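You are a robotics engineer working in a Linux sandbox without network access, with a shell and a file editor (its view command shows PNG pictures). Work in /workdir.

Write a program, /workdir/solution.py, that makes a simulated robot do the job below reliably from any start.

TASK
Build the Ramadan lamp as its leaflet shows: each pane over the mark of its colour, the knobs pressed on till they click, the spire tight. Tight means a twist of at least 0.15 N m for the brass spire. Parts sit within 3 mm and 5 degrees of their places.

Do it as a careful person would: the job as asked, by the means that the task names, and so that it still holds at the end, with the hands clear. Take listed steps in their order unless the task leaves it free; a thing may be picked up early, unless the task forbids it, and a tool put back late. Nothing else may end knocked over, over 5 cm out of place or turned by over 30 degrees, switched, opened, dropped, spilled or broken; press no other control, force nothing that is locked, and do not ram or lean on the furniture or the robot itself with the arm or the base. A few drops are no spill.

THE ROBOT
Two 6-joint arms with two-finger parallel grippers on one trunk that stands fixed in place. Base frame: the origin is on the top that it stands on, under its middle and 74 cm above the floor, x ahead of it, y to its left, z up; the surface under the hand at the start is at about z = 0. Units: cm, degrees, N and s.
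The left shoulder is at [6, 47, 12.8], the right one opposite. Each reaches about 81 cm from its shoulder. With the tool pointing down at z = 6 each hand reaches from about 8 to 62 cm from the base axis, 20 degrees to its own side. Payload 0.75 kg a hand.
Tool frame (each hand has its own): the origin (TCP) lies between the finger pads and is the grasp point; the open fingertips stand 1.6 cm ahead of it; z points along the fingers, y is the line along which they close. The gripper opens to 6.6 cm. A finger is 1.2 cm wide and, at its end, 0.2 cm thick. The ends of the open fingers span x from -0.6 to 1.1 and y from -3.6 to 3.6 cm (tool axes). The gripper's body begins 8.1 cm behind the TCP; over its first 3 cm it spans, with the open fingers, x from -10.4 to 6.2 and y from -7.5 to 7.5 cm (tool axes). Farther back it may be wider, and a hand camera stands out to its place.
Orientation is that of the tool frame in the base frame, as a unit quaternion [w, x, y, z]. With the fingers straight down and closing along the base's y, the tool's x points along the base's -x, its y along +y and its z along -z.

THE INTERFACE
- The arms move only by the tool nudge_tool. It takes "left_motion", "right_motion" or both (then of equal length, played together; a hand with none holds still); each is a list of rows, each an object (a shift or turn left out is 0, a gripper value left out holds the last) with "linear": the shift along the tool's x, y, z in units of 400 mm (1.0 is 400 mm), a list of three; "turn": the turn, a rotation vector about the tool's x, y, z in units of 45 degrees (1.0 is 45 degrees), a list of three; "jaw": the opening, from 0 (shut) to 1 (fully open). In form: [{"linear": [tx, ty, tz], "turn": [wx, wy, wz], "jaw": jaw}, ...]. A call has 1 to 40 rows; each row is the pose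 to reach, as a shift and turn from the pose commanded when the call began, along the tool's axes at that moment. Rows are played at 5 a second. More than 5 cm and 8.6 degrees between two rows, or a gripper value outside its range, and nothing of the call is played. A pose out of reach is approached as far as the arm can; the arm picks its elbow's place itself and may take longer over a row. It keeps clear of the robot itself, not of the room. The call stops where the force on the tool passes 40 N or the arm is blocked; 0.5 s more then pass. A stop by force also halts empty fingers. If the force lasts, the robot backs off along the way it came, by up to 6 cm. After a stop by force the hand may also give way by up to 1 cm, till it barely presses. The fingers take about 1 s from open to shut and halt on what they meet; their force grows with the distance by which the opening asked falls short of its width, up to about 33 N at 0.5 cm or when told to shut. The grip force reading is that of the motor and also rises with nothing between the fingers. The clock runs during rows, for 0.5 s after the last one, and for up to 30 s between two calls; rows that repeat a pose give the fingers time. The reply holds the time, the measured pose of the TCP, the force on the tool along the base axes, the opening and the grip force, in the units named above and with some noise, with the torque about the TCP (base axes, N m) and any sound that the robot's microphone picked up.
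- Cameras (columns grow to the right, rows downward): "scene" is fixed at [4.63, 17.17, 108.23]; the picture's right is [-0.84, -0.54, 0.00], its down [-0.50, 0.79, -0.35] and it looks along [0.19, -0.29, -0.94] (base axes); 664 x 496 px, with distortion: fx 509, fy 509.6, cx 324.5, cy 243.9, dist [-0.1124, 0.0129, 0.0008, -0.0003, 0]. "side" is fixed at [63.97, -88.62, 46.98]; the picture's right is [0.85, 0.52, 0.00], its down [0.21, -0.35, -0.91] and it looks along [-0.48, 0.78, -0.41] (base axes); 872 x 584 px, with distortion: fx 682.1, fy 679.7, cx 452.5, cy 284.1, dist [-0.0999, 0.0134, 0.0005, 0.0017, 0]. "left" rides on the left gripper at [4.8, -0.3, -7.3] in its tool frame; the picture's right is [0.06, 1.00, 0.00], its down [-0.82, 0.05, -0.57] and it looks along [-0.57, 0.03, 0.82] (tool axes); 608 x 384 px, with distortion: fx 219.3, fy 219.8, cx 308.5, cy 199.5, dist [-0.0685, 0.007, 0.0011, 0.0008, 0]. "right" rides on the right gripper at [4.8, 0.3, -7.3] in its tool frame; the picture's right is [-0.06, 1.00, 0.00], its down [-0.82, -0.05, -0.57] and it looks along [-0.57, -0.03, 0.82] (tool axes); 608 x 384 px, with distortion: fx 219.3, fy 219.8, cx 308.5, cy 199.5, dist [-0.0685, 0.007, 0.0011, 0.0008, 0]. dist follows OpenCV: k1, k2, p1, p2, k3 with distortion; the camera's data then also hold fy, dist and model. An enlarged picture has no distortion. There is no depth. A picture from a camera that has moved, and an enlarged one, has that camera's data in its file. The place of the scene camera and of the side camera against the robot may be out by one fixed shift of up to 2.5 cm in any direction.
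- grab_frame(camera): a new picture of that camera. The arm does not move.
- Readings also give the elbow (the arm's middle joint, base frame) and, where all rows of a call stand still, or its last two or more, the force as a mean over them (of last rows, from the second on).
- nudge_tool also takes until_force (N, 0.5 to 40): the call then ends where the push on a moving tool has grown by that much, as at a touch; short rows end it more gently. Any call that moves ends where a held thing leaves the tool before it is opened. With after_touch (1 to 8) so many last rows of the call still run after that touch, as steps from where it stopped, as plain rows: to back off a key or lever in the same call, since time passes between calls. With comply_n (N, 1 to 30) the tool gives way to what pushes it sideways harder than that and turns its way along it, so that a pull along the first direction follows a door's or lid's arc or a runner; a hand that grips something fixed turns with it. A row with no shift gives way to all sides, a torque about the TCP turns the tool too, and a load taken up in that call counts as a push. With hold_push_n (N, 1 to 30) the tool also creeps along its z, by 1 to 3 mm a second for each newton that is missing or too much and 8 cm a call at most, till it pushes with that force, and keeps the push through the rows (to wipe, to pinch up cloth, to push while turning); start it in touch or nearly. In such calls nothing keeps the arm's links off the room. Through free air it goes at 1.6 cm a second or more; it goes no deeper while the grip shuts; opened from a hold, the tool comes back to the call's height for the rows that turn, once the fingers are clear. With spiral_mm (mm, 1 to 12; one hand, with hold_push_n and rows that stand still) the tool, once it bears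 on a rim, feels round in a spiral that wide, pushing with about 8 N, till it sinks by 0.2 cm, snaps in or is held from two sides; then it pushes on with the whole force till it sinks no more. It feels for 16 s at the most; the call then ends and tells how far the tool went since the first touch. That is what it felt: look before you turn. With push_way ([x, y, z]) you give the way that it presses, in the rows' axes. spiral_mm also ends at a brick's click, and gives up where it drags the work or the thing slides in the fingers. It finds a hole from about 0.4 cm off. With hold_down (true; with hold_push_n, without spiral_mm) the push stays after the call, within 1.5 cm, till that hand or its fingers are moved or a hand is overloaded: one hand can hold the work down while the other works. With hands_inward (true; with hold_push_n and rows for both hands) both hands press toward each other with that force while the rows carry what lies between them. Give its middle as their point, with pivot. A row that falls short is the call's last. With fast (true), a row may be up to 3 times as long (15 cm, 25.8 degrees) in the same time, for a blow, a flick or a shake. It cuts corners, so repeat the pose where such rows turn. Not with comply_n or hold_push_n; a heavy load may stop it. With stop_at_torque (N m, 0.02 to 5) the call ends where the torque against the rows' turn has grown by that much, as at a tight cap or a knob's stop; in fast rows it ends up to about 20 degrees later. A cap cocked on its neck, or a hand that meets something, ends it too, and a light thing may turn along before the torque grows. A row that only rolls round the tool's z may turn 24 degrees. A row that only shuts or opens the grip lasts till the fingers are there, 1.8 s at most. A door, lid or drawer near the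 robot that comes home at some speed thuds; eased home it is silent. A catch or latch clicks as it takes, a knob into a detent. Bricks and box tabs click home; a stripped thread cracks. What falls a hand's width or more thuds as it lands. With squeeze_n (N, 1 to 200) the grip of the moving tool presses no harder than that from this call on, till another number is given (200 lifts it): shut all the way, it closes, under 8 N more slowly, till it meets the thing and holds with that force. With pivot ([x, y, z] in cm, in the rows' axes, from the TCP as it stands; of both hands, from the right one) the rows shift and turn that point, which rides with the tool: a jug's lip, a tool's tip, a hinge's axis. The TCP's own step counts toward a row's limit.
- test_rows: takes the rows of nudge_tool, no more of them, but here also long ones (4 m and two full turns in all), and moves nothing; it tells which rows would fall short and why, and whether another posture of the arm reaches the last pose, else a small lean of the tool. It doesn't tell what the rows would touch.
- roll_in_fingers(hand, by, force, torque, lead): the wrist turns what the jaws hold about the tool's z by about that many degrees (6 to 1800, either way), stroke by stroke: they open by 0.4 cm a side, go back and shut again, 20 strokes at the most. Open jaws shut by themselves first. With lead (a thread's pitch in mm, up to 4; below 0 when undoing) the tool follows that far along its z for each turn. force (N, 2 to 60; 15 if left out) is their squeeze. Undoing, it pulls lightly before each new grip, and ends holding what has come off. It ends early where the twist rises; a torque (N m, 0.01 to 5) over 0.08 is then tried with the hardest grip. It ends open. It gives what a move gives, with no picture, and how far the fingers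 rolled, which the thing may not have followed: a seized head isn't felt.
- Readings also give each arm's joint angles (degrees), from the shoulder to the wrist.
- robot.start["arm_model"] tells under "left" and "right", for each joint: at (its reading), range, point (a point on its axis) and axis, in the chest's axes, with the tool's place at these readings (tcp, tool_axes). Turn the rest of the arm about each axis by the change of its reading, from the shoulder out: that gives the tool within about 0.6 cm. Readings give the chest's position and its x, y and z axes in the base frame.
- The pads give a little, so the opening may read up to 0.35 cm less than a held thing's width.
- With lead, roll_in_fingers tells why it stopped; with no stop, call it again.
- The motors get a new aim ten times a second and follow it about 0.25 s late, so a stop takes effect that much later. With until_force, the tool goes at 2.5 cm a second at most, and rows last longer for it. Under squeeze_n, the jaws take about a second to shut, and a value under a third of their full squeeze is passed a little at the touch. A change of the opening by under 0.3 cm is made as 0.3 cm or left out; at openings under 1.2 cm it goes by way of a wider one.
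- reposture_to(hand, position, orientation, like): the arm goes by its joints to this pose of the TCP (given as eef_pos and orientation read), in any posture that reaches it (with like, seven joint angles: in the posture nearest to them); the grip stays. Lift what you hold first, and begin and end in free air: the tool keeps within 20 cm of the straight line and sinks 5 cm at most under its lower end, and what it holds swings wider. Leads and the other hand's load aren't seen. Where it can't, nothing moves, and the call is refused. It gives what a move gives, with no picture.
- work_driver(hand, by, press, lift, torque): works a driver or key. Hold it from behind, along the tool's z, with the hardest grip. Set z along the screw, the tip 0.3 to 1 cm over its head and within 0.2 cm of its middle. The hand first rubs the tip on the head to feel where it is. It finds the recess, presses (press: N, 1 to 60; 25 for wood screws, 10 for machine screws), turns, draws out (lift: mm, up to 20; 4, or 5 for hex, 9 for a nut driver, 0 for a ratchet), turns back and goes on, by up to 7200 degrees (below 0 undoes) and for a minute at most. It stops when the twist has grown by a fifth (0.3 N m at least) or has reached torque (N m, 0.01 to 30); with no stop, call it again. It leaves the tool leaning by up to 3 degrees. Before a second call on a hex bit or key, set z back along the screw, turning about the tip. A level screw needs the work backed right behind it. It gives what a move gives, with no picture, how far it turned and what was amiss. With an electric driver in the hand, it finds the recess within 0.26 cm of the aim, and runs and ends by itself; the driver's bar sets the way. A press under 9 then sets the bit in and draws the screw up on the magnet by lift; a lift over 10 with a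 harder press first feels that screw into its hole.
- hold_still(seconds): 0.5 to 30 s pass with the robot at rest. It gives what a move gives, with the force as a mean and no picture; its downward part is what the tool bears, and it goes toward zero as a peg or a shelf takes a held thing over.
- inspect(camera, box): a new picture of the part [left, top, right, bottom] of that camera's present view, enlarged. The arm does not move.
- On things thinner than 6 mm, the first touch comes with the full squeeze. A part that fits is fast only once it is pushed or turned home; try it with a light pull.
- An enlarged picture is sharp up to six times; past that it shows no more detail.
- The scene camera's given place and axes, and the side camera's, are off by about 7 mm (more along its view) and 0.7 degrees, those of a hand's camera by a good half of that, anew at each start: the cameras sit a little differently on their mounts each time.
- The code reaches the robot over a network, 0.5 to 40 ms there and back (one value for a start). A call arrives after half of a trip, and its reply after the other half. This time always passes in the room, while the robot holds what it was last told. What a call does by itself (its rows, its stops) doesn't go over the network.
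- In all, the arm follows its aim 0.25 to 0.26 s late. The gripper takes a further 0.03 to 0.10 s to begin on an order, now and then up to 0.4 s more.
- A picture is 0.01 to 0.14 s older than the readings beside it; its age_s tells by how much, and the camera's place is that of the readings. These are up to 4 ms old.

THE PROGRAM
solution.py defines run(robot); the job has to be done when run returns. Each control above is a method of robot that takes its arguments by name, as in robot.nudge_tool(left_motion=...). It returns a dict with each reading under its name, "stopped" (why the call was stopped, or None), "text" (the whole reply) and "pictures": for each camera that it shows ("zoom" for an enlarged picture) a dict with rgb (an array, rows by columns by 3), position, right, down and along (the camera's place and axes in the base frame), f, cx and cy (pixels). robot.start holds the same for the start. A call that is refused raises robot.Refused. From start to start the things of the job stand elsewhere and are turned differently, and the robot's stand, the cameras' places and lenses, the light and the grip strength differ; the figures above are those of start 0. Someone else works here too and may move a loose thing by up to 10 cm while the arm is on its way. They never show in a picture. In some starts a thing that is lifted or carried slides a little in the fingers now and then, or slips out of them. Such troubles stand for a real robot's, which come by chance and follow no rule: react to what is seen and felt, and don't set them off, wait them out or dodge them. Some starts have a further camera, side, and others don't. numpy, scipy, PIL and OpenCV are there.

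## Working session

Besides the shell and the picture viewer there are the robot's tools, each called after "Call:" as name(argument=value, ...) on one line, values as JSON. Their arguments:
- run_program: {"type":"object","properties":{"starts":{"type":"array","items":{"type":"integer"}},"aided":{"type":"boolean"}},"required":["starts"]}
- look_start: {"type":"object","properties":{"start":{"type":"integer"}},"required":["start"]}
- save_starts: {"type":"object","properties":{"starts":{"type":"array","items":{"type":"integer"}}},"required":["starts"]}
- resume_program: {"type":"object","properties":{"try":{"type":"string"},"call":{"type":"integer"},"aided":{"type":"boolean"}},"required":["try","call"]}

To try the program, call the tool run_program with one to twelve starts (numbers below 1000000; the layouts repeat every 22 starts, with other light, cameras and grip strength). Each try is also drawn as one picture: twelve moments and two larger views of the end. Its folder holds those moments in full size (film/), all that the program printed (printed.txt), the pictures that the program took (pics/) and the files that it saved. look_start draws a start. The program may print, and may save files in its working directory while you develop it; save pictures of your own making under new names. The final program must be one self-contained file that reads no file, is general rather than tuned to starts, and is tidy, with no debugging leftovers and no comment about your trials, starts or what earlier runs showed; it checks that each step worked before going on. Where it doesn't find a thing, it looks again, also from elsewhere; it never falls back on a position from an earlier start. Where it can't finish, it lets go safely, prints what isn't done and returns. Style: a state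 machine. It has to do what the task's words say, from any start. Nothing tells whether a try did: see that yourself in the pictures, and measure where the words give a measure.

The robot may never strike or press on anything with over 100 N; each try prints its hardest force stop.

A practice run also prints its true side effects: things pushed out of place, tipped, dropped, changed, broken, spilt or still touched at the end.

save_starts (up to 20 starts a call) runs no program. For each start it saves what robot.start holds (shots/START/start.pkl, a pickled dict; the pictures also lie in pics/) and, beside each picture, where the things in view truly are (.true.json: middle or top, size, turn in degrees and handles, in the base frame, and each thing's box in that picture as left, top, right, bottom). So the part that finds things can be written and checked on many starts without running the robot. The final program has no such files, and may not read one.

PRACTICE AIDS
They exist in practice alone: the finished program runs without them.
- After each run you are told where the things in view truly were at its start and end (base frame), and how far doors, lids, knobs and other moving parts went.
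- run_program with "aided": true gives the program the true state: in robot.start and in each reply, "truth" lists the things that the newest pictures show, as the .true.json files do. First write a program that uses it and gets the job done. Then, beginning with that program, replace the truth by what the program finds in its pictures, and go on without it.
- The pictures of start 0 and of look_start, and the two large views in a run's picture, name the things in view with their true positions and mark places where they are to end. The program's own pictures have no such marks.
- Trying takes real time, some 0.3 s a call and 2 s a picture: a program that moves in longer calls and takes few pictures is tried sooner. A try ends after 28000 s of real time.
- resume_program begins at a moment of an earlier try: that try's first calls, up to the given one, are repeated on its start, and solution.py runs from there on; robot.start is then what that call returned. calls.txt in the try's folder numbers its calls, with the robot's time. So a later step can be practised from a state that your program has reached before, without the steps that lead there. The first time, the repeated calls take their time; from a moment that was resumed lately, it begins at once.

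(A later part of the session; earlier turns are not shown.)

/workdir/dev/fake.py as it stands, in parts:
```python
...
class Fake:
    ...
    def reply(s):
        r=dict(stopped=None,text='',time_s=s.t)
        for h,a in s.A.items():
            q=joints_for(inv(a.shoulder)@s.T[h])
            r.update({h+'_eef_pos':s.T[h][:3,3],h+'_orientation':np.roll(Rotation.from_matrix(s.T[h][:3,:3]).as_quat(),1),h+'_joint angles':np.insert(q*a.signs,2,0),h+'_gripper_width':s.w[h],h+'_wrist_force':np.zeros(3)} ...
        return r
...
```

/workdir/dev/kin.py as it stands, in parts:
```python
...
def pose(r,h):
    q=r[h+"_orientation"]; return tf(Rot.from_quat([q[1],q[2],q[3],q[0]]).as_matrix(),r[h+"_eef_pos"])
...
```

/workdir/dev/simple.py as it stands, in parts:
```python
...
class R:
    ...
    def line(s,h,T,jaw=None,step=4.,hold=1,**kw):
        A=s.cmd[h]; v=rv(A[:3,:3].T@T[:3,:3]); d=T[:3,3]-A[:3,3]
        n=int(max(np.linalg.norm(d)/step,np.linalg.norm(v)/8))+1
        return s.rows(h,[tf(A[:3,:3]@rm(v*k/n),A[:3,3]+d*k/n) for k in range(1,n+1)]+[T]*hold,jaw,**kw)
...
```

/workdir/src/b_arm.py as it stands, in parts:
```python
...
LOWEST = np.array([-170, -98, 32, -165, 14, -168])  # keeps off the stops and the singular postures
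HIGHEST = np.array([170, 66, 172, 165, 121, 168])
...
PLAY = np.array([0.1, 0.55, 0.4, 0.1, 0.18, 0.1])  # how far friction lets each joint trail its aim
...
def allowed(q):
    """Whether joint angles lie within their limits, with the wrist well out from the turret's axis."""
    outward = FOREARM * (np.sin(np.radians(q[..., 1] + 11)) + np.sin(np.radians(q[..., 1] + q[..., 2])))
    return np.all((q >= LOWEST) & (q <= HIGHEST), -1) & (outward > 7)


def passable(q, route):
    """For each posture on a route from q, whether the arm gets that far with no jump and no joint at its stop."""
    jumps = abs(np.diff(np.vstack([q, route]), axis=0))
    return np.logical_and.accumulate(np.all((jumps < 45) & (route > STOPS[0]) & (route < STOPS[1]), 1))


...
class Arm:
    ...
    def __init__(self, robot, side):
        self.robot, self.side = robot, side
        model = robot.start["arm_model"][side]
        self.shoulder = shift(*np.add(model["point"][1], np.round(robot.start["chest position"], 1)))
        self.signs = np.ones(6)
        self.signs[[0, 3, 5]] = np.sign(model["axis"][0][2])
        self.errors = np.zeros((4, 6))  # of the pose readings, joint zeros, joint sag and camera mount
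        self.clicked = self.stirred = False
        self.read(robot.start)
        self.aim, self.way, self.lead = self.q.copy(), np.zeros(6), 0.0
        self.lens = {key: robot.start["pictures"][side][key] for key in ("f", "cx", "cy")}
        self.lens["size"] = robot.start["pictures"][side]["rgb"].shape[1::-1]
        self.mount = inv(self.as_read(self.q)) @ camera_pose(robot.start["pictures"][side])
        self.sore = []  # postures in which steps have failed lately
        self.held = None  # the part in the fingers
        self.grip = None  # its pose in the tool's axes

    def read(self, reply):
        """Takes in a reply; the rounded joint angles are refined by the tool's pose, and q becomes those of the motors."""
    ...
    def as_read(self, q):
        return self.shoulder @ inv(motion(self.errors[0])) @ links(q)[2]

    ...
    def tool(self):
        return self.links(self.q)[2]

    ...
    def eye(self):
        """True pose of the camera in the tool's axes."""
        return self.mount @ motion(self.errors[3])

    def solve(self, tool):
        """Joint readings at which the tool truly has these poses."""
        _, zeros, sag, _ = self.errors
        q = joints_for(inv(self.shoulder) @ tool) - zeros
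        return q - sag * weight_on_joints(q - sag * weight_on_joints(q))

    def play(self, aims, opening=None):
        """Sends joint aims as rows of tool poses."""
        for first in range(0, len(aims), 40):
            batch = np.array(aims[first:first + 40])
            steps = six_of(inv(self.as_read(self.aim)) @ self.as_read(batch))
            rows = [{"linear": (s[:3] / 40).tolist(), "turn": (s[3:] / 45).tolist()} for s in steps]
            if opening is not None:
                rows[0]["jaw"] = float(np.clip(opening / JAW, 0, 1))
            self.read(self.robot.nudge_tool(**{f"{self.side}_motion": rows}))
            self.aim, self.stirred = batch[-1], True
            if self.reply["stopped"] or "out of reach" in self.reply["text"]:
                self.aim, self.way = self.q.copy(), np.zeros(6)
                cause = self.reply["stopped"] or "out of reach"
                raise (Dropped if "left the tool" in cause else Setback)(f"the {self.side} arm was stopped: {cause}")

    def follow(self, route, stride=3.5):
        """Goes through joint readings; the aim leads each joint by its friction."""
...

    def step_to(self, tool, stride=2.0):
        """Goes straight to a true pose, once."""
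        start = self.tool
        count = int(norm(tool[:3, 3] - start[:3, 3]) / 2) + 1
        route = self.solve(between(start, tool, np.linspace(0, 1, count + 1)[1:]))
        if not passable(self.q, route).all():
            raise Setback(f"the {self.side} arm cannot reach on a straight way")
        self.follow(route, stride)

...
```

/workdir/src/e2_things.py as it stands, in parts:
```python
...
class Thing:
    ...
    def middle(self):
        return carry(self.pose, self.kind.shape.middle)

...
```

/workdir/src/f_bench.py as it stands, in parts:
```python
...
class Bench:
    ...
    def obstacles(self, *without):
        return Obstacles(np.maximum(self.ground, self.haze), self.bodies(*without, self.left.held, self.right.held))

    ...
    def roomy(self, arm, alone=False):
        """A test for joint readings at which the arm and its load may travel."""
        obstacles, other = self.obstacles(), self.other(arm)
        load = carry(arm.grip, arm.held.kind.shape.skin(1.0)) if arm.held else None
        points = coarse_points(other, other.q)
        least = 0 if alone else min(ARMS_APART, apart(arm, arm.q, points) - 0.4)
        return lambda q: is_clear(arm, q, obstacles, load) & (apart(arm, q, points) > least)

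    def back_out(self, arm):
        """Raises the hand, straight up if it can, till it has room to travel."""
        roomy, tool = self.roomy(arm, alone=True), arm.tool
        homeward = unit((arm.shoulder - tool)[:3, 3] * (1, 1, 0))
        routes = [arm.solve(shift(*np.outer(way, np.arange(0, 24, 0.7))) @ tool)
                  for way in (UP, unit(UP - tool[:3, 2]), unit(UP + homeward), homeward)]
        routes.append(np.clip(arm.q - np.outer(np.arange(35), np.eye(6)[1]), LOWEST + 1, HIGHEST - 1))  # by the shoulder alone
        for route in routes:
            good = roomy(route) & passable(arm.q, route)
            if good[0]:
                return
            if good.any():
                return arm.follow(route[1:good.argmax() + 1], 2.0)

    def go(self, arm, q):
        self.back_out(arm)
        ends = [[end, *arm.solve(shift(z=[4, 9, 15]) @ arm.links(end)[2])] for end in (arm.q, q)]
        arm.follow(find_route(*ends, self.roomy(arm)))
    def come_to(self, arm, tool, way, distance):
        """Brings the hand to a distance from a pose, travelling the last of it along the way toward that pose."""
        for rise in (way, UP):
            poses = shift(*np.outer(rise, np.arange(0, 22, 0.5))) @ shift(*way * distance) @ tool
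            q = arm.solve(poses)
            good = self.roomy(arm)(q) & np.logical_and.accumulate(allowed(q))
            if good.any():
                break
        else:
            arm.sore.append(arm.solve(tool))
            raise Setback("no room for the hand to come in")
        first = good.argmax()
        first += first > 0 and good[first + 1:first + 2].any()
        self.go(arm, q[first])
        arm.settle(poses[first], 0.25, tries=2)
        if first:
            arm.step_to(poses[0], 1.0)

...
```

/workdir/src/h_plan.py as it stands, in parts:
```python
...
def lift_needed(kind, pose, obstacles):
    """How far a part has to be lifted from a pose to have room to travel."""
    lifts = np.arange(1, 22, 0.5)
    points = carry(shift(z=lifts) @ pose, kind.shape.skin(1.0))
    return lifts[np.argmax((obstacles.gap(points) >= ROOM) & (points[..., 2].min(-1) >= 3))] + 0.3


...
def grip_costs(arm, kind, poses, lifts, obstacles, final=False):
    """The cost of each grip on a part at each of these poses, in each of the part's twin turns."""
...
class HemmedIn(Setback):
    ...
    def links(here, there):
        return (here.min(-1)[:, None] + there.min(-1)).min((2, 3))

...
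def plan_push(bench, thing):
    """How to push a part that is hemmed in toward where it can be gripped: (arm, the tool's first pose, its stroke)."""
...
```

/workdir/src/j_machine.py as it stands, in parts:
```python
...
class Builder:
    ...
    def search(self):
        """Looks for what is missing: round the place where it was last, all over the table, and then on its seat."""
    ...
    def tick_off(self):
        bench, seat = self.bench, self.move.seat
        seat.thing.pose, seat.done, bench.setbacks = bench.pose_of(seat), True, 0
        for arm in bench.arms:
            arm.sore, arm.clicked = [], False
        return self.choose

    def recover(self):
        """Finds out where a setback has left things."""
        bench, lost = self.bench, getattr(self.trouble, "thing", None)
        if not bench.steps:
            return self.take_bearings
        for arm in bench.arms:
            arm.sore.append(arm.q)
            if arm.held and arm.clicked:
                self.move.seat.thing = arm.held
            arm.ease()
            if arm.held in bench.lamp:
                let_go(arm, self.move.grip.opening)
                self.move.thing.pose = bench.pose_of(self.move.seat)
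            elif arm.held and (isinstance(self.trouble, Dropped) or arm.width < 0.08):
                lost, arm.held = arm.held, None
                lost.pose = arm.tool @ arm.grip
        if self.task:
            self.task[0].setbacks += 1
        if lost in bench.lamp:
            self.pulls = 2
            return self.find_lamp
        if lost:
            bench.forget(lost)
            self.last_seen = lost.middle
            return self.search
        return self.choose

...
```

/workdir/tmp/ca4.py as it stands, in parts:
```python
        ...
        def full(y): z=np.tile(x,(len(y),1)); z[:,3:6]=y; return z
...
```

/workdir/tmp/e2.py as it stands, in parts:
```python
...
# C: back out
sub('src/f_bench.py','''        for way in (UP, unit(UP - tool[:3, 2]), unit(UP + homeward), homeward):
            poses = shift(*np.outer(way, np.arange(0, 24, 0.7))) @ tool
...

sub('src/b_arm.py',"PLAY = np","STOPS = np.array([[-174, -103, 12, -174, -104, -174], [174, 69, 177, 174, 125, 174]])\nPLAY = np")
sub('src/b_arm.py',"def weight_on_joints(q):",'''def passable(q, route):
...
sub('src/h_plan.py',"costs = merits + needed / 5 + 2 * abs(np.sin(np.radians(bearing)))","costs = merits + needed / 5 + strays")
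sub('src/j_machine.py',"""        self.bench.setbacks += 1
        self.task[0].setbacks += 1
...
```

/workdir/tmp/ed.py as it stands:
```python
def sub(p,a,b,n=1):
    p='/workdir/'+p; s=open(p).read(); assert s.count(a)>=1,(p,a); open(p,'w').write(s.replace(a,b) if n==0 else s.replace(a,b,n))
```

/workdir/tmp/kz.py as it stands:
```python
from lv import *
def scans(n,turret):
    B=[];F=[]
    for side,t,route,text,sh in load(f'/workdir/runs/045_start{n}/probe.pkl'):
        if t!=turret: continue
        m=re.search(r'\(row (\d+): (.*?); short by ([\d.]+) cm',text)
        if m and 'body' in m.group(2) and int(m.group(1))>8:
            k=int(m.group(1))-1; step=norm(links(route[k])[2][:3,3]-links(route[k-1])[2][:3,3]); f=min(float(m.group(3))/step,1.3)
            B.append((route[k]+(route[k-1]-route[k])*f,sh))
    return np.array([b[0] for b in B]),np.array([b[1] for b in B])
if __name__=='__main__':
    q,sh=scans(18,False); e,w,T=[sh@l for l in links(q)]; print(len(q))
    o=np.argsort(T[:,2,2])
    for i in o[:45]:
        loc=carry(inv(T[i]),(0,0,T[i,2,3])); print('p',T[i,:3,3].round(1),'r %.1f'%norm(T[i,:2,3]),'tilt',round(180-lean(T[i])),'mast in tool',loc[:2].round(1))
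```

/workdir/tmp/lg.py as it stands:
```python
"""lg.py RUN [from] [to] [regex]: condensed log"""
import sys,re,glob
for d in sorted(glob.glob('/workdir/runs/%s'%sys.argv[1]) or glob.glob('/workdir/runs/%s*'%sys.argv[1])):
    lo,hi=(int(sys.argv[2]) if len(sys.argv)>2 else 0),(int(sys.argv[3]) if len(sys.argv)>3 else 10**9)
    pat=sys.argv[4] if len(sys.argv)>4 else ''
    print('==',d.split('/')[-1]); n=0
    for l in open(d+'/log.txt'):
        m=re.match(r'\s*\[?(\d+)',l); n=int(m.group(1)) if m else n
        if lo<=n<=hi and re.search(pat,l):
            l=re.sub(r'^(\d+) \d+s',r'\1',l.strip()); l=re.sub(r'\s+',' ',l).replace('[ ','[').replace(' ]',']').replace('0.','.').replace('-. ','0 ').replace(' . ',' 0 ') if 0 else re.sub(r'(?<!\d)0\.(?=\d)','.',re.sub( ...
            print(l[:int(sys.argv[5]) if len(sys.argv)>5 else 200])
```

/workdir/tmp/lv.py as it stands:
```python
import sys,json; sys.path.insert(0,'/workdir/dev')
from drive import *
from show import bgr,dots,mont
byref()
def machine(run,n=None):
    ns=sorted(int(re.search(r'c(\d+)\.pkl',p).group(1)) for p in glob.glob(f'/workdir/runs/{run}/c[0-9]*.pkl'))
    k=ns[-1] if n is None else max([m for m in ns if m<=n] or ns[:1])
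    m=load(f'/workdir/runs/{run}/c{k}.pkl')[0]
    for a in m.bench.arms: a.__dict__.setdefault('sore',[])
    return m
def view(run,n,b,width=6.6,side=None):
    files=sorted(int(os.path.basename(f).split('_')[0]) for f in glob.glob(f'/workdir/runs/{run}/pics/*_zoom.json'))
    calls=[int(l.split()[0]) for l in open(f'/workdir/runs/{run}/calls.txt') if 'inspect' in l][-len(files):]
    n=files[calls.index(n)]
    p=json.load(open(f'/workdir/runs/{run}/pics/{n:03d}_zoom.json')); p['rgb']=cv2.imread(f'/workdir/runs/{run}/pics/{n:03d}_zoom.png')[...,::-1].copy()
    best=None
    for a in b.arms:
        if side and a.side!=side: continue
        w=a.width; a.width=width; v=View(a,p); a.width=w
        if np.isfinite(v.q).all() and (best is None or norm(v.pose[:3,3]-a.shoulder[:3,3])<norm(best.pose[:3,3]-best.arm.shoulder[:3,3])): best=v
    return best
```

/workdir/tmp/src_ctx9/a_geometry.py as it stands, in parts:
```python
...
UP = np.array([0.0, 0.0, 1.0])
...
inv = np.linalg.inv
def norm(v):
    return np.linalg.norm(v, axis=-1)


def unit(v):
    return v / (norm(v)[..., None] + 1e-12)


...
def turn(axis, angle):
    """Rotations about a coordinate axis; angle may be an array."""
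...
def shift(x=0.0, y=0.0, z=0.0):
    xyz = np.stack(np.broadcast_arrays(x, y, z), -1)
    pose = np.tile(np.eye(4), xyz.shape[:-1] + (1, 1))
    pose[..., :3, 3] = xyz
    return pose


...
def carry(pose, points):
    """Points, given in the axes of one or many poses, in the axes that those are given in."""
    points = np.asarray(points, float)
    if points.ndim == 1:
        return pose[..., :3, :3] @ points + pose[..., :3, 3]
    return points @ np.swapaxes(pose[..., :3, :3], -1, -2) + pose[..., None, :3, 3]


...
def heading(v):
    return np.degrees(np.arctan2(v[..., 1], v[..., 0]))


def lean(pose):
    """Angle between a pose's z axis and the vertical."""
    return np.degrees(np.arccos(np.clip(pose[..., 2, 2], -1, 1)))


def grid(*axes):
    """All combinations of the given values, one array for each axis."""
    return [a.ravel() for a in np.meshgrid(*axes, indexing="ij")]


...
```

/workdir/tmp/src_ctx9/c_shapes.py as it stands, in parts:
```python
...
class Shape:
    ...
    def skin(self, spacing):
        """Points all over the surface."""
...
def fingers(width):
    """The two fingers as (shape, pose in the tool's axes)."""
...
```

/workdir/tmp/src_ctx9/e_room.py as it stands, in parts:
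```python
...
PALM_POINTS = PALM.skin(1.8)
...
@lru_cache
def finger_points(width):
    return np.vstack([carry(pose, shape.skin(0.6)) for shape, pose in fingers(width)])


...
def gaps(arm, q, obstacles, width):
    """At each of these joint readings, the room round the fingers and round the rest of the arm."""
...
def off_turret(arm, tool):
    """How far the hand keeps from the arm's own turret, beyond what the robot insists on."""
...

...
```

```bash
cd /workdir/tmp && python lg.py 044_start39 968 990 '' 160 | grep -v sight; python - <<'E'
from lv import *
for run,ns in (('044_start39',(975,981,1008)),('044_start18',(1357,1362,1390))):
  for n in ns:
    m=machine(run,n); a=m.bench.right; print(n,'tool',a.tool[:3,3].round(2),'aim-q',(a.as_read(a.aim)-a.as_read(a.q))[:3,3].round(2),'F',a.force,'lead',round(a.lead,2),a.reply['time_s'])
E
sed -n 975,990p ../runs/044_start39/calls.txt | tr '\n' ';'
```

```text
== 044_start39
969 home .66 [.04 .06 .12] [-3.2 -7.5 7.7]
975 off [.01 .03 .13 -.2 -1.01 .19]
975 state fasten
976 press .79 [.2 1.5 7.5] 1.2
977 press .77 [-1.6 -.2 11.4] 1.2
978 press .77 [.4 -.3 12.7] 1.2
[979] None heard: snap
979 press .69 [.2 3.8 18.] 1.2
[981] None right hand out of reach, approached as far as the arm can: row 1 (row 1: the arm can't take that pose from this posture; short by .0 cm and 3.0 degre
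981 SETBACK the right arm was stopped: out of reach
981 state recover
981 state choose
981 state check
981 state tick_off
981 state choose
981 state fetch
988 locate knob .92 .73 [26.36 -25.76 1.84] 90
988 move right 15 75 seat
975 tool [24.71  3.6  14.75] aim-q [ 0.01 -0.1  -0.49] F [0.2 0.  2.2] lead 0.0 1092.1
981 tool [24.66  3.59 14.58] aim-q [0. 0. 0.] F [-0.8 -1.  -0.2] lead 0.0 1099.9
1008 tool [ 26.42 -25.85   5.49] aim-q [0.32 0.55 2.79] F [ 0.8 -0.3 -5. ] lead 0.0 1136.4
1357 tool [18.13  4.78 15.55] aim-q [ 0.01 -0.17 -0.06] F [-0.9 -1.3  4.4] lead 0.0 1514.2
1362 tool [18.11  4.73 15.42] aim-q [0. 0. 0.] F [1.3 1.9 0.5] lead 0.0 1521.7
1390 tool [ 25.51 -43.89  29.1 ] aim-q [0.23 0.63 2.28] F [3.1 1.  4.2] lead 0.0 1542.4
975 1092.3 s inspect;976 1095.0 s nudge_tool;977 1095.7 s nudge_tool;978 1096.5 s nudge_tool;979 1097.2 s nudge_tool;980 1098.1 s nudge_tool;981 1099.9 s nudge_tool;982 1101.5 s nudge_tool;983 1105.7 s nudge_tool;984 1107.3 s nudge_tool;985 1108.3 s nudge_tool;986 1112.5 s nudge_tool;987 1113.5 s hold_still;988 1113.6 s inspect;989 1116.3 s nudge_tool;990 1120.4 s nudge_tool;
```

```bash
cd /workdir/tmp && cat > kz7.py <<'E'
from kz import *
from scipy.optimize import least_squares as LS
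q=np.vstack([scans(n,True)[0] for n in (18,19)]); q=q[np.unique(q.round(0),axis=0,return_index=True)[1]]; q=q[abs(q[:,0])<125]; e,w,T=links(q); print(len(q),allowed(q).sum())
Hp,Hf=PALM.skin(0.8),finger_points(2.6); H=np.vstack([Hp,Hf]); fin=np.arange(len(H))>=len(Hp)
P=carry(T,H); up=turn(Z,q[:,0])@turn(Y,q[:,1]); U=carry(inv(up)@T,H)
def d(x):
    d1=np.hypot(norm(P[...,:2]),np.maximum(P[...,2]-x[1],0))-x[0]
    d2=norm(np.stack([U[...,0],U[...,1],U[...,2]-np.clip(U[...,2],x[4],30)],-1))-x[3]
    return d1-x[2]*fin,d2-x[2]*fin
s=LS(lambda x:np.minimum(*d(x)).min(1),[11,-10,0,5,-3],loss='soft_l1',f_scale=.3); d1,d2=d(s.x); D=np.minimum(d1,d2); r=D.min(1); k=D.argmin(1); foot=d1.min(1)<d2.min(1); print(s.x.round(2))
for nm,m in(('fin foot',fin[k]&foot),('palm foot',~fin[k]&foot),('fin arm',fin[k]&~foot),('palm arm',~fin[k]&~foot)):
    if m.any(): print('  ',nm,m.sum(),np.percentile(r[m],[0,10,50,90,100]).round(2))
for i in np.argsort(r)[-10:]: print(r[i].round(1),H[k[i]].round(1),P[i,k[i]].round(1),q[i].round(),allowed(q[i]))
m=machine('044_start19',None)
for run in ('044_start19','044_start21'):
  for l in open(f'/workdir/runs/{run}/log.txt'):
    if "robot's body" in l:
        n=int(re.search(r'\[(\d+)\]',l).group(1)); a=getattr(machine(run,n).bench,re.search('(left|right) hand',l).group(1)); T1=a.as_read(a.q); P1=carry(inv(a.shoulder)@T1,H); P2=carry(T1,H)
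        d1=np.hypot(norm(P1[...,:2]),np.maximum(P1[...,2]-s.x[1],0))-s.x[0]; ball=norm(P2-(-.37,0,2.8))-5.35
        print(run,n,a.q.round(),'turret fin %.1f palm %.1f'%(d1[fin].min(),d1[~fin].min()),'mast fin %.1f palm %.1f'%(ball[fin].min(),ball[~fin].min()),P1[d1.argmin()].round(1))
E
python kz7.py
```

```text
193 176
[ 11.52 -10.67   0.33   6.17   6.78]
   fin foot 104 [-1.8  -1.08  0.05  0.91  1.43]
   palm foot 79 [-1.94 -1.18  0.05  0.99  1.64]
   palm arm 10 [-0.48 -0.43 -0.07  0.83  0.93]
1.2 [ 1.6 -2.7 -1. ] [-2.6 10.9 -4. ] [ 77. -22. 148.  23.  76.   7.] True
1.2 [-2.  -7.5 -7.4] [10.3  4.4 -4.8] [ 23.  -6. 149. -28.  59. 166.] True
1.2 [ 1.3  2.3 -0.2] [-4.5 10.4 -4.2] [ 88. -34. 151.  15.  69. -60.] True
1.2 [ 6.3 -0.8 -7.2] [-2.6 11.3 -5.5] [115. -29. 162. -44.  36.  72.] True
1.4 [ 1.6 -2.8 -1.3] [-7.4  8.3 -3.6] [ 96. -26. 151.  26.  74.  23.] True
1.4 [-2.  -7.5 -7.4] [-2.7  7.9 -0.8] [108. -31. 154.  30.  70.  35.] True
1.4 [ 6.3 -0.8 -9. ] [6.  2.  0.6] [-68. -71. 169.  60.  89. -69.] False
1.4 [-0.9 -2.4 -0.3] [-3.2 11.3 -4.5] [ 99. -37. 151.   0.  66. 141.] True
1.5 [ 6.3 -0.8 -9. ] [6.  2.2 0.7] [-70. -71. 169.  60.  91. -69.] False
1.6 [-2.  -7.5 -7.4] [-3.   8.2 -0.8] [109. -30. 153.  31.  70.  35.] True
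044_start19 1166 [114.  -5. 147. -24.  66. -30.] turret fin 1.3 palm 1.4 mast fin 21.3 palm 17.6 [ 1.  12.1 -6.5]
044_start19 1507 [114.  -4. 147. -24.  66. -29.] turret fin 1.3 palm 1.4 mast fin 21.2 palm 17.5 [ 1.  12.1 -6.6]
044_start19 1524 [113.  -6. 147. -24.  67. 149.] turret fin 1.4 palm 1.5 mast fin 21.4 palm 17.9 [ 1.3 12.1 -6.3]
044_start21 1539 [ 84.  15. 120.  40.  44.  71.] turret fin 21.2 palm 17.6 mast fin 0.5 palm 2.3 [-1.2 28.5 -4.5]
044_start21 1558 [  85.   14.  119.   39.   44. -106.] turret fin 21.5 palm 18.1 mast fin 0.4 palm 2.6 [-1.8 28.8 -4. ]
```

```bash
cd /workdir/tmp && cat > kz8.py <<'E'
from kz import *
from scipy.optimize import least_squares as LS
A=[scans(n,True) for n in (18,19)]; q=np.vstack([a[0] for a in A]); sh=np.vstack([a[1] for a in A]); i=np.unique(q.round(0),axis=0,return_index=True)[1]; q,sh=q[i],sh[i]; e,w,T=links(q); side=np.sign(sh[:,1,3])
Hp,Hf=PALM.skin(0.8),finger_points(2.6); H=np.vstack([Hp,Hf]); fin=np.arange(len(H))>=len(Hp)
P=carry(T,H); P[...,1]*=-side[:,None]; up=turn(Z,q[:,0])@turn(Y,q[:,1]); U=carry(inv(up)@T,H)
def d(x):
    v=P-(x[4],0,x[1]); v[...,1]-=np.clip(v[...,1],x[6],x[5]); v[...,2]=np.maximum(v[...,2],0)
    d2=norm(np.stack([U[...,0],U[...,1],U[...,2]-np.clip(U[...,2],x[7],30)],-1))-x[3]
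    return norm(v)-x[0]-x[2]*fin,d2-x[2]*fin
s=LS(lambda x:np.minimum(*d(x)).min(1),[11,-10,0,6,0,1,-5,3],loss='soft_l1',f_scale=.3); d1,d2=d(s.x); D=np.minimum(d1,d2); r=D.min(1); k=D.argmin(1); foot=d1.min(1)<d2.min(1); print(s.x.round(2),(side>0).sum())
for nm,m in(('fin foot',fin[k]&foot),('palm foot',~fin[k]&foot),('fin arm',fin[k]&~foot),('palm arm',~fin[k]&~foot)):
    if m.any(): print('  ',nm,m.sum(),np.percentile(r[m],[0,10,50,90,100]).round(2))
for i in np.argsort(r)[-6:]: print(r[i].round(1),side[i],H[k[i]].round(1),P[i,k[i]].round(1),q[i].round(),allowed(q[i]))
E
python kz8.py
```

```text
[ 11.99 -11.2    0.36   6.2   -0.76  -0.01   1.41   6.83] 41
   fin foot 119 [-2.13 -1.06 -0.03  1.04  3.77]
   palm foot 90 [-1.83 -0.98 -0.03  1.33  4.93]
   palm arm 12 [-0.47 -0.42 -0.04  0.75  0.92]
3.8 -1.0 [1.  1.6 1. ] [-12.7  10.8 -11.1] [146.   5. 134.  -9.  70. -19.] True
4.3 -1.0 [ 2.  -7.5 -7.4] [-10.4  10.5  -3.4] [147. -10. 146.   0.  45.  51.] True
4.6 -1.0 [-2.  -7.5 -7.4] [-13.5   7.2  -3.4] [141.  -9. 145.   0.  45. 127.] True
4.6 -1.0 [ 2.  -7.5 -7.4] [-10.8  10.7  -3.4] [147.  -9. 145.   0.  45.  51.] True
4.7 1.0 [ 6.3 -0.8 -7.2] [-14.2   7.3  -4.4] [-166.    9.  138.   34.   70.  -40.] True
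4.9 -1.0 [-2.  -7.5 -7.4] [-13.8   7.5  -3.4] [141.  -8. 144.   0.  45. 127.] True
```

```bash
cd /workdir/tmp && cat >> kz8.py <<'E'
import cv2
img=np.full((420,900,3),255,np.uint8); C=P[np.arange(len(P)),k]
for c,rr,f,s_ in zip(C,r,fin[k],side):
    col=(0,0,255) if rr>.5 else (255,0,0) if rr<-.5 else (0,160,0)
    cv2.circle(img,(int(230+c[1]*13),int(210-c[0]*13)),3,col,-1 if f else 1); cv2.circle(img,(int(500+norm(c[:2])*20),int(140-c[2]*20)),3,col,-1 if f else 1)
cv2.drawMarker(img,(230,210),0); cv2.line(img,(500,0),(500,420),0); cv2.line(img,(500,140),(900,140),0); cv2.line(img,(700,0),(700,420),(200,200,200)); cv2.imwrite('kz.png',img)
E
python kz8.py >/dev/null
```

```text
(no output)
```

View /workdir/tmp/kz.png

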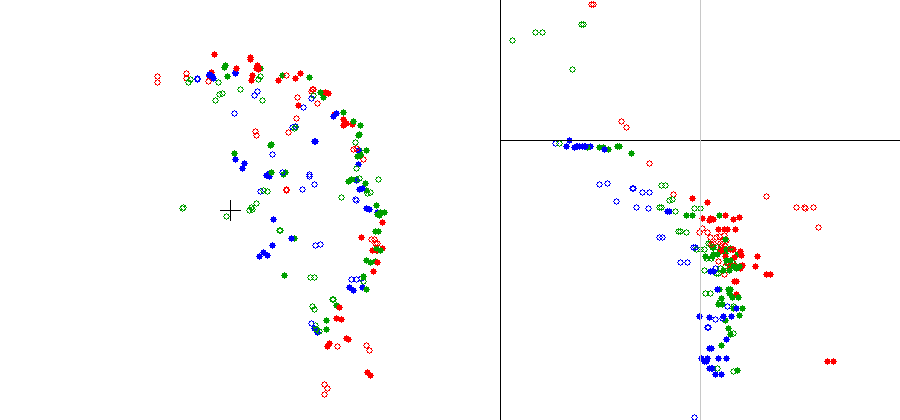

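```bash
cd /workdir/tmp && python - <<'E'
import re
s=open('kz8.py').read().split('import cv2')[0]
s=s.replace("v=P-(x[4],0,x[1]); v[...,1]-=np.clip(v[...,1],x[6],x[5]); v[...,2]=np.maximum(v[...,2],0)","v=P-(0,0,x[1]); v[...,0]-=np.clip(v[...,0],x[6],x[4]); v[...,2]-=np.clip(v[...,2],x[5],0)").replace("[11,-10,0,6,0,1,-5,3]","[11,-7,0,6,0,-1,-6,3]").replace("[-6:]","[-3:]")
open('kz9.py','w').write(s)
E
python kz9.py; grep -n "off_turret" ../src/*.py | cut -c1-150
```

```text
[ 11.24 -10.99   0.6    6.15   0.15  29.44  -2.57   6.64] 41
   fin foot 123 [-2.36 -1.36  0.04  0.83  3.87]
   palm foot 85 [-1.42 -1.05 -0.06  1.24  4.23]
   palm arm 13 [-0.54 -0.38 -0.03  0.89  1.9 ]
3.9 -1.0 [-2.  -7.5 -7.4] [-13.5   7.2  -3.4] [141.  -9. 145.   0.  45. 127.] True
4.0 1.0 [ 6.3 -0.8 -7.2] [-14.2   7.3  -4.4] [-166.    9.  138.   34.   70.  -40.] True
4.2 -1.0 [-2.  -7.5 -7.4] [-13.8   7.5  -3.4] [141.  -8. 144.   0.  45. 127.] True
../src/e_room.py:75:def off_turret(arm, tool):
../src/e_room.py:88:    good &= off_turret(arm, tool) > 0
../src/h_plan.py:36:        keep = np.flatnonzero(allowed(q).all(0) & np.all(np.ptp(q, axis=0) < 60, -1) & (off_turret(arm, tool) > -0.5))
../src/h_plan.py:43:                + 1.5 * np.maximum(0.7 - off_turret(arm, tool[keep]), 0) + soreness(arm, q[0, keep]))
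../src/h_plan.py:164:                good = allowed(q) & (off_turret(arm, station) > -0.5)
```

```bash
cd /workdir/tmp && python - <<'E'
s=open('kz9.py').read()
s=s.replace("v[...,2]-=np.clip(v[...,2],x[5],0)","v[...,0]+=0").replace("return norm(v)-x[0]-x[2]*fin,d2-x[2]*fin","d3=norm(P-(x[8],0,x[9]))-x[5]\n    return np.minimum(norm(v)-x[0],d3)-x[2]*fin,d2-x[2]*fin").replace("[11,-7,0,6,0,-1,-6,3]","[11,-7,0,6,0,9,-1,3,-10,-8]")
open('kz9.py','w').write(s)
E
python kz9.py
```

```text
[ 11.95 -11.14   0.37   6.19  -0.75  -0.62   0.49   6.82 -28.21  -7.74] 41
   fin foot 118 [-2.12 -1.04 -0.03  1.04  3.81]
   palm foot 91 [-1.85 -0.96 -0.08  1.3   4.94]
   palm arm 12 [-0.47 -0.41 -0.04  0.75  0.93]
4.6 -1.0 [ 2.  -7.5 -7.4] [-10.8  10.7  -3.4] [147.  -9. 145.   0.  45.  51.] True
4.8 1.0 [ 6.3 -0.8 -7.2] [-14.2   7.3  -4.4] [-166.    9.  138.   34.   70.  -40.] True
4.9 -1.0 [-2.  -7.5 -7.4] [-13.8   7.5  -3.4] [141.  -8. 144.   0.  45. 127.] True
```

```bash
cd /workdir/tmp && cp -r ../src src_ctx10 && cat > e1.py <<'E'
from ed import sub
sub('src/e_room.py','''def off_turret(arm, tool):
    """How far the hand keeps from the arm's own turret, beyond what the robot insists on."""
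    points = carry(inv(arm.shoulder) @ tool, PALM_POINTS)
    return np.hypot(norm(points[..., :2]), np.maximum(points[..., 2], 0)).min(-1) - 11
''','''def off_body(arm, q, width):
    """At each of these joint readings, how far the hand keeps from the mast and the turret, beyond what the robot insists on."""
    tool, turret, spare = arm.as_read(q), arm.shoulder[:3, 3] - 7 * UP, np.full(len(q), 9.0)
    points = np.vstack([finger_points(round(width, 1), 1.8), PALM_POINTS])
    for start, axis, radius, more in (((-0.4, 0, 2.8), (0, 0, 0.1), 5.7, 0.7), ((1.4, 0, 5), (-20, 0, 57), 2.2, 0.6),
                                      (turret, (-8, 0, 0), 11.9, 0.3)):
        near = norm(from_line(tool[:, :3, 3] - start, axis)) < radius + 24
        distances = norm(from_line(carry(tool[near], points) - start, axis)) - radius - more * (points[:, 2] < -7)
        spare[near] = np.minimum(spare[near], distances.min(-1))
    return spare - arm.berth
''')
sub('src/e_room.py','''def finger_points(width):
    return np.vstack([carry(pose, shape.skin(0.6)) for shape, pose in fingers(width)])''','''def finger_points(width, spacing=0.6):
    return np.vstack([carry(pose, shape.skin(spacing)) for shape, pose in fingers(width)])''')
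sub('src/e_room.py','good &= off_turret(arm, tool) > 0\n','good &= off_body(arm, q, arm.width) > 0.5\n')
sub('src/a_geometry.py','''def grid(*axes):''','''def from_line(points, line):
    """The shortest ways to points from a line that runs from the origin to a given end."""
    return points - np.clip(points @ line / np.dot(line, line), 0, 1)[..., None] * line


def grid(*axes):''')
sub('src/b_arm.py','''        self.sore = []  # postures in which steps have failed lately
''','''        self.sore = []  # postures in which steps have failed lately
        self.berth = 0.0  # kept round the robot's body on top of the usual, since moves there have fallen short
        self.balks = 0  # how many moves in a row have not been played to their end
''')
sub('src/b_arm.py','''            self.aim, self.stirred = batch[-1], True
            if self.reply["stopped"] or "out of reach" in self.reply["text"]:
                self.aim, self.way = self.q.copy(), np.zeros(6)
''','''            self.aim, self.stirred = batch[-1], True
            failed = self.reply["stopped"] or "out of reach" in self.reply["text"] and opening is None
            self.balks = self.balks + 1 if failed else 0
            if failed:
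                self.aim, self.way = self.q.copy(), np.zeros(6)
                self.berth += 0.4 * (self.balks == 1 and "robot's body" in self.reply["text"])
''')
sub('src/b_arm.py','''    def step_to(self, tool, stride=2.0):''','''    def realign(self):
        """In free air the aim lies near the arm; a wide gap shows that the robot has not taken it as it was sent."""
        if norm((self.as_read(self.aim - PLAY * self.way) - self.as_read(self.q))[:3, 3]) > 2:
            self.aim = self.q + PLAY * self.way

    def step_to(self, tool, stride=2.0):''')
sub('src/h_plan.py','''        keep = np.flatnonzero(allowed(q).all(0) & np.all(np.ptp(q, axis=0) < 60, -1) & (off_turret(arm, tool) > -0.5))
        tips, body = gaps(arm, q[0, keep], obstacles, grip.opening)
        tips, body, keep = (values[(tips >= 0.05) & (body >= 0.8)] for values in (tips, body, keep))
        free = np.minimum(*gaps(arm, q[1, keep], obstacles, grip.opening)) >= 0.5
''','''        keep = np.flatnonzero(allowed(q).all(0) & np.all(np.ptp(q, axis=0) < 60, -1))
        tips, body = gaps(arm, q[0, keep], obstacles, grip.opening)
        tips, body, keep = (values[(tips >= 0.05) & (body >= 0.8)] for values in (tips, body, keep))
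        raised = arm.solve(shift(z=1.5) @ tool[keep])
        spare = np.min([off_body(arm, at, grip.opening) for at in (*q[:2, keep], raised)], 0)
        free = (np.minimum(*gaps(arm, q[1, keep], obstacles, grip.opening)) >= 0.5) & (spare > 0.1)
''')
sub('src/h_plan.py','1.5 * np.maximum(0.7 - off_turret(arm, tool[keep]), 0)','1.5 * np.maximum(1 - spare, 0)')
sub('src/h_plan.py','''                good = allowed(q) & (off_turret(arm, station) > -0.5)
''','''                good = allowed(q)
                good[good] = off_body(arm, q[good], 0) > 0.3
''')
sub('src/f_bench.py','''        routes = [arm.solve(shift(*np.outer(way, np.arange(0, 24, 0.7))) @ tool)
                  for way in (UP, unit(UP - tool[:3, 2]), unit(UP + homeward), homeward)]
        routes.append(np.clip(arm.q - np.outer(np.arange(35), np.eye(6)[1]), LOWEST + 1, HIGHEST - 1))  # by the shoulder alone
        for route in routes:
            good = roomy(route) & passable(arm.q, route)
            if good[0]:
                return
            if good.any():
                return arm.follow(route[1:good.argmax() + 1], 2.0)

    def go(self, arm, q):
        self.back_out(arm)
''','''        routes = [arm.solve(shift(*np.outer(unit(way), np.arange(0, 24, 0.7))) @ tool)
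                  for way in (UP, UP - tool[:3, 2], UP + homeward, UP - homeward, UP + unit(tool[:3, 3] * (1, 1, 0)), homeward)]
        routes.append(np.clip(arm.q - np.outer(np.arange(35), np.eye(6)[1]), LOWEST + 1, HIGHEST - 1))  # by the shoulder alone
        choices = []
        for route in routes:
            route = route[passable(arm.q, route)]
            good = roomy(route)
            if good[:1].any():
                return
            if good.any():
                spare = off_body(arm, route[:good.argmax() + 1], arm.width)
                choices.append((np.any(spare < np.minimum(spare[0] + 0.1 * np.arange(len(spare)), 0.4)), route[1:len(spare)]))
        if choices:
            arm.follow(sorted(choices, key=lambda choice: choice[0])[max(arm.balks - 1, 0) % len(choices)][1], 2.0)

    def go(self, arm, q):
        self.back_out(arm)
        arm.realign()
''')
sub('src/f_bench.py','''            good = self.roomy(arm)(q) & np.logical_and.accumulate(allowed(q))
''','''            q = q[np.logical_and.accumulate(allowed(q))]
            good = self.roomy(arm)(q) & np.logical_and.accumulate(off_body(arm, q, arm.width) > -0.2)
''')
sub('src/j_machine.py','''            arm.sore, arm.clicked = [], False''','''            arm.sore, arm.berth, arm.clicked = [], 0.0, False''')
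E
python e1.py && sed -i "s/a.__dict__.setdefault('sore',\[\])/[a.__dict__.setdefault(*kv) for kv in (('sore',[]),('berth',0.),('balks',0))]/" lv.py && cat > kz10.py <<'E'
from kz import *
b=machine('044_start18',200).bench
for t in (False,True):
    q,sh=scans(18,t); out=[]
    for a in b.arms:
        a.errors=np.zeros((4,6)); m=(np.sign(sh[:,1,3])==np.sign(a.shoulder[1,3]))&allowed(q); out+=list(off_body(a,q[m],2.6))
    print('turret' if t else 'mast',len(out),np.percentile(out,[10,50,80,90,95,98,100]).round(2))
for run in ('044_start18','044_start19','044_start21'):
  for l in open(f'/workdir/runs/{run}/log.txt'):
    if "robot's body" in l:
        n=int(re.search(r'\[(\d+)\]',l).group(1)); a=getattr(machine(run,n).bench,re.search('(left|right) hand',l).group(1)); print(run[4:],n,off_body(a,a.q[None],a.width).round(2),end='; ')
        if n>1492 and '18' in run: break
E
python kz10.py
```

```text
mast 261 [-1.39 -0.46  0.11  0.3   0.47  0.64  0.98]
turret 131 [-4.4  -1.99 -1.15 -0.88 -0.74 -0.53 -0.42]
start18 1300 [0.66]; start18 1491 [0.57]; start18 1492 [0.68]; start18 1493 [0.68]; start19 1166 [-1.73]; start19 1507 [-1.72]; start19 1524 [-1.65]; start21 1539 [0.2]; start21 1558 [0.01]; 
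```

```bash
cd /workdir/tmp && cat > e2.py <<'E'
from ed import sub
sub('src/e_room.py','''    tool, turret, spare = arm.as_read(q), arm.shoulder[:3, 3] - 7 * UP, np.full(len(q), 9.0)
    points = np.vstack([finger_points(round(width, 1), 1.8), PALM_POINTS])
    for start, axis, radius, more in (((-0.4, 0, 2.8), (0, 0, 0.1), 5.7, 0.7), ((1.4, 0, 5), (-20, 0, 57), 2.2, 0.6),
                                      (turret, (-8, 0, 0), 11.9, 0.3)):
        near = norm(from_line(tool[:, :3, 3] - start, axis)) < radius + 24
        distances = norm(from_line(carry(tool[near], points) - start, axis)) - radius - more * (points[:, 2] < -7)
        spare[near] = np.minimum(spare[near], distances.min(-1))
''','''    tool, shoulder, spare = arm.as_read(q), arm.shoulder[:3, 3], np.full(len(q), 9.0)
    points = np.vstack([finger_points(round(width, 1), 1.8), PALM_POINTS])
    for start, axis, radius in (((-0.4, 0, 2.8), (0, 0, 0.1), 6.3), ((1.4, 0, 5), (-20, 0, 57), 2.8),
                                (shoulder - 9.5 * UP, (-8, 0, 0), 12.3), (shoulder, (0, 0, 4), 8.5)):
        near = norm(from_line(tool[:, :3, 3] - start, axis)) < radius + 24
        spare[near] = np.minimum(spare[near], norm(from_line(carry(tool[near], points) - start, axis)).min(-1) - radius)
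''')
E
python e2.py; python kz10.py; cat > gr.py <<'E'
from lv import *
import h_plan
runs={}
for d in sorted(glob.glob('/workdir/runs/04[0-4]_start*')):
    if glob.glob(d+'/c1[0-9][0-9].pkl'): runs[int(d.split('start')[1])%22]=d.split('/')[-1]
print(sorted(runs))
for k,run in sorted(runs.items()):
    m=machine(run,0); b=m.bench; out=[]
    for t in b.loose:
        if t.kind.grips and t.kind.shape is not PANE and min(norm(t.middle[:2]),*[norm((t.middle-a.shoulder[:3,3])[:2])-6 for a in b.arms])<13:
            ob=b.obstacles(t); l=[lift_needed(t.kind,t.pose,ob)]; c=min(grip_costs(a,t.kind,t.pose[None],l,ob).min() for a in b.arms)
            f=h_plan.off_body; h_plan.off_body=lambda a,q,w:np.full(len(q),9.); c0=min(grip_costs(a,t.kind,t.pose[None],l,ob).min() for a in b.arms); h_plan.off_body=f
            out.append('%s(%.0f,%.0f) %.1f/%.1f'%(t.kind.name,*t.middle[:2],c,c0))
    print(k,'; '.join(out))
E
python gr.py
```

```text
mast 261 [-1.39 -0.67 -0.28 -0.06  0.1   0.29  0.55]
turret 131 [-4.05 -1.62 -0.81 -0.52 -0.45 -0.27 -0.07]
start18 1300 [0.06]; start18 1491 [-0.03]; start18 1492 [0.08]; start18 1493 [0.08]; start19 1166 [-0.65]; start19 1507 [-0.66]; start19 1524 [-0.65]; start21 1539 [-0.4]; start21 1558 [-0.59]; [0, 1, 2, 3, 4, 5, 6, 7, 8, 9, 10, 12, 13, 14, 15, 16, 17, 18, 19, 20, 21]
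0 knob(12,-36) inf/0.4
1 knob(9,4) 0.3/0.3
2 spire(18,35) 0.0/0.0
3 candle(9,31) 0.0/0.0; knob(15,-31) 0.2/0.2; knob(18,-38) 0.1/0.1
4 white bead(20,49) 0.4/0.1; knob(12,-31) 0.0/0.0; knob(6,-9) 0.5/0.5
5 knob(8,1) inf/inf; knob(19,-36) 0.1/0.0
6 
7 knob(15,-35) 2.1/1.0
8 knob(11,-34) 3.2/0.4
9 white bead(19,38) 0.1/0.0; knob(16,-35) 0.1/0.0
10 blue bead(13,30) 0.0/0.0; knob(17,-34) 0.2/0.1
12 blue bead(23,46) 1.1/0.3
13 white bead(20,55) 0.1/0.0; knob(10,-31) 0.1/0.1
14 
15 
16 
17 knob(12,5) 0.4/0.4
18 spire(19,54) inf/0.2; blue bead(12,36) inf/0.1; knob(9,-35) inf/2.1; knob(12,0) 1.1/1.1; knob(4,-7) inf/0.8
19 knob(7,-31) 2.1/0.2; knob(8,-10) 0.2/0.2
20 
21 spire(23,47) 0.3/0.1; knob(14,-30) 1.6/0.7; knob(-0,-9) 2.5/1.5
```

```bash
cd /workdir/tmp && cat > kz11.py <<'E'
from kz import *
from scipy.optimize import least_squares as LS
A=[scans(n,True) for n in (18,19)]; q=np.vstack([a[0] for a in A]); sh=np.vstack([a[1] for a in A]); i=np.unique(q.round(0),axis=0,return_index=True)[1]; q,sh=q[i],sh[i]
m=(abs(q[:,0])<125)&allowed(q); q,sh=q[m],sh[m]; e,w,T=links(q); side=np.sign(sh[:,1,3]); print(len(q))
Hp,Hf=PALM.skin(1.0),finger_points(2.6); H=np.vstack([Hp,Hf]); fin=np.arange(len(H))>=len(Hp)
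P=carry(T,H); P[...,1]*=-side[:,None]; up=turn(Z,q[:,0])@turn(Y,q[:,1]); U=carry(inv(up)@T,H); L=carry(inv(turn(Z,q[:,0]))@T,H)
d2=(norm(np.stack([U[...,0],U[...,1],U[...,2]-np.clip(U[...,2],6.8,30)],-1))-6.2).min(1); keep=d2>.9; P=P[keep]; L=L[keep]
def sbox(v): return norm(np.maximum(v,0))+np.minimum(v.max(-1),0)
models={
 'cyl':(lambda x:sbox(np.stack([norm(P[...,:2])-x[0],P[...,2]-x[1]],-1))-x[2]-x[3]*fin,[8,-7,3,0]),
 'box':(lambda x:sbox(np.stack([P[...,0]-x[0],abs(P[...,1])-x[4],P[...,2]-x[1]],-1))-x[2]-x[3]*fin,[8,-7,3,0,8]),
 'capx':(lambda x:norm(from_line(P-(x[0],0,x[1]),np.array([-20,0,x[4]])))-x[2]-x[3]*fin,[1,-9,11,0,0]),
 'ball+turret':(lambda x:np.minimum(norm(P-(x[0],0,x[1]))-x[2],norm(from_line(L-(0,-x[6],x[4]),np.array([0,2*x[6],0])))-x[5])-x[3]*fin,[0,-12,11,0,-3,7,2]),
}
for k,(f,x0) in models.items():
    s=LS(lambda x:f(x).min(1),x0,loss='soft_l1',f_scale=.3); r=f(s.x).min(1); print(k,s.x.round(2),round(s.cost,1),np.percentile(r,[0,5,25,50,75,95,100]).round(2))
E
python kz11.py
```

```text
176
cyl [ 5.06 -6.82  5.45  0.71] 18.1 [-1.93 -1.22 -0.54  0.03  0.35  0.95  4.52]
box [ 3.41 -7.4   6.59  0.5   3.11] 22.9 [-3.6  -1.58 -0.37  0.01  0.43  1.32  4.05]
capx [  -0.57  -10.13   11.47    0.51 -108.63] 21.8 [-2.2  -1.43 -0.57 -0.02  0.54  0.98  3.29]
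ball+turret [-0.56 -9.99 11.42  0.5  -6.67  7.59  1.82] 21.6 [-2.26 -1.41 -0.53 -0.01  0.54  0.97  3.2 ]
```

```bash
cd /workdir/tmp && cat > e3.py <<'E'
from ed import sub
sub('src/e_room.py','(shoulder - 9.5 * UP, (-8, 0, 0), 12.3)','(shoulder - 10.5 * UP, (-8, 0, 0), 11.0)')
sub('src/b_arm.py','''                self.berth += 0.4 * (self.balks == 1 and "robot's body" in self.reply["text"])
''','')
sub('src/j_machine.py','''            arm.sore.append(arm.q)
''','''            arm.sore.append(arm.q)
            arm.berth = min(arm.berth + 0.5, 1.5) if "robot's body" in arm.reply["text"] else arm.berth / 2
''')
E
python e3.py; python kz10.py; echo; python gr.py | grep -E "^(0|5|7|8|12|18|19|21) "
```

```text
mast 261 [-1.39 -0.67 -0.28 -0.06  0.1   0.29  0.55]
turret 131 [-3.44 -0.49  0.66  1.07  1.27  1.37  1.63]
start18 1300 [0.06]; start18 1491 [-0.03]; start18 1492 [0.08]; start18 1493 [0.08]; start19 1166 [1.1]; start19 1507 [1.09]; start19 1524 [1.07]; start21 1539 [-0.4]; start21 1558 [-0.59]; 
0 knob(12,-36) 0.4/0.4
5 knob(8,1) inf/inf; knob(19,-36) 0.0/0.0
7 knob(15,-35) 2.0/1.0
8 knob(11,-34) 1.7/0.4
12 blue bead(23,46) 0.4/0.3
18 spire(19,54) 1.0/0.2; blue bead(12,36) 0.9/0.1; knob(9,-35) 3.7/2.1; knob(12,0) 1.1/1.1; knob(4,-7) inf/0.8
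19 knob(7,-31) 1.0/0.2; knob(8,-10) 0.2/0.2
21 spire(23,47) 0.1/0.1; knob(14,-30) 1.5/0.7; knob(-0,-9) 2.5/1.5
```

```bash
cd /workdir/tmp && cat > pp.py <<'E'
from lv import *
for run,n,xy in (('044_start18',1476,(3.6,-6.8)),('044_start18',1290,(3.6,-6.8)),('040_start5',1000,(8,1)),('044_start21',1500,(-.5,-8.8))):
    m=machine(run,n); b=m.bench; t=min(b.loose,key=lambda t:norm(t.middle[:2]-xy)); t0=time.time()
    try:
        arm,tool,stroke=plan_push(b,t); print(run,t.kind.name,t.middle.round(1),'axis',round(heading(t.pose[:3,2])),arm.side,'tilt',round(180-lean(tool)),carry(tool,PAD).round(1),stroke.round(1),off_body(arm,arm.solve(tool[None]),0),round(time.time()-t0,1))
    except Setback as e: print(run,t.middle.round(1),e,round(time.time()-t0,1))
E
python pp.py; python lg.py 044_start21 1425 1452 '' 150 | grep -v "sight\|T "
```

```text
044_start18 knob [ 3.6 -6.8  0.7] axis -114 left tilt 40 [ 4.9 -5.   0.6] [-1.8 -4.1  0. ] [0.37] 9.4
044_start18 knob [ 3.6 -6.8  0.7] axis -112 left tilt 40 [ 4.8 -4.9  0.6] [-1.7 -4.2  0. ] [0.55] 7.7
040_start5 knob [ 8.2 -0.2  0.7] axis 97 left tilt 24 [8.2 2.  0.8] [ -1.4 -10.4   0. ] [1.66] 6.8
044_start21 knob [-0.2 -9.   0.7] axis -13 right tilt 24 [ 2.  -9.5  0.6] [-4.4  1.   0. ] [2.04] 11.7
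== 044_start21
1429 over [.1 -.14 .84] [-.3 .7 2.]
1434 in .17 [.04 -.06 .26] [-.3 1.8 3.]
1436 home .64 [.06 .04 .09] [.4 -6.3 9.5]
1442 off [.05 -.02 .14 -.04 -1.39 .41]
1442 state fasten
1443 press .8 [.4 -.1 7.2] 1.16
1444 press .78 [1.4 -1.1 10.1] 1.16
1445 press .77 [-.2 2.1 15.2] 1.16
[1446] None heard: snap
1446 press .71 [1. 3. 17.8] 1.16
[1448] stopped in row 1 (right hand): the force on the tool passed its limit at 40 N (the readings are from after the stop); the commanded pose is now
1448 SETBACK the right arm was stopped: stopped in row 1 (right hand): the force on the tool passed its limit at 40 N (the readings are from after the
1448 state recover
1448 state choose
1448 state check
1448 state tick_off
1448 state choose
1448 state fetch
```

```bash
cd /workdir/tmp && python lg.py 044_start20 140 512 'pull|post|SETBACK|lamp|T .*frame|None|state (find|recover)' 140 | cut -c1-140 | head -70
```

```text
== 044_start20
313 state pull
319 before pull .79
330 post 1.45
331 pull [1.39 -.77 -.22] [14.8 9.7 -.7] 1.46
332 pull [1.04 -1.18 -.22] [14.5 5.9 -2.] 1.15
333 pull [-.16 -.13 -.24] [17.9 7.8 -3.6] .68
335 SETBACK the right arm was stopped: stopped in row 1 (right hand): the held thing left the tool; the commanded pose is now the measured o
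335 state recover
336 state pull
[341] T six-sided frame [39.3 -9.6 7.3] -110.0 0
341 before pull .22
341 SETBACK the frame is not where it was
341 state recover
341 state find_lamp
346 lamp [39.4 -9.72 -.04 -.06 -.02 10.07] .77
346 state pull
350 before pull .81
360 post 1.46
361 pull [1.57 -1.06 -.18] [1.7 -7.5 -6.] 1.54
362 pull [.99 -.77 -.09] [5.1 -7.6 -4.] 1.13
364 SETBACK the right arm was stopped: stopped in row 7 (right hand): the held thing left the tool; the commanded pose is now the measured o
364 state recover
364 state pull
[369] T six-sided frame [34.1 -9.7 7.3] -129.0 0
369 before pull .23
369 SETBACK the frame is not where it was
369 state recover
369 state find_lamp
373 lamp [33.26 -9.22 0. -.07 -.03 -18.97] .42
421 state pull
428 before pull .51
428 SETBACK the frame is not where it was
428 state recover
428 state find_lamp
432 lamp [34.16 -9.82 .01 .08 -.09 -8.63] .8
432 state pull
437 before pull .79
449 post 1.46
450 pull [1.74 -1.05 -.03] [7.3 3.2 3.6] 1.51
451 pull [1.62 -1.1 .06] [2.5 -16.8 .6] 1.38
452 pull [.15 .31 -.01] [3.4 -11.8 -1.3] 1.1
453 pull [-0. .12 -.1] [8.1 -5.5 0.] 1.08
454 pull [.32 -.23 -.15] [8.1 -8. -.2] 1.04
456 SETBACK the right arm was stopped: stopped in row 6 (right hand): the held thing left the tool; the commanded pose is now the measured o
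456 state recover
[463] T six-sided frame [26.6 -1.5 7.3] -109.0 0
502 state pull
508 before pull .17
508 SETBACK the frame is not where it was
508 state recover
508 state find_lamp
512 lamp [24.99 -.46 -.05 -.01 .03 27.76] .33
```

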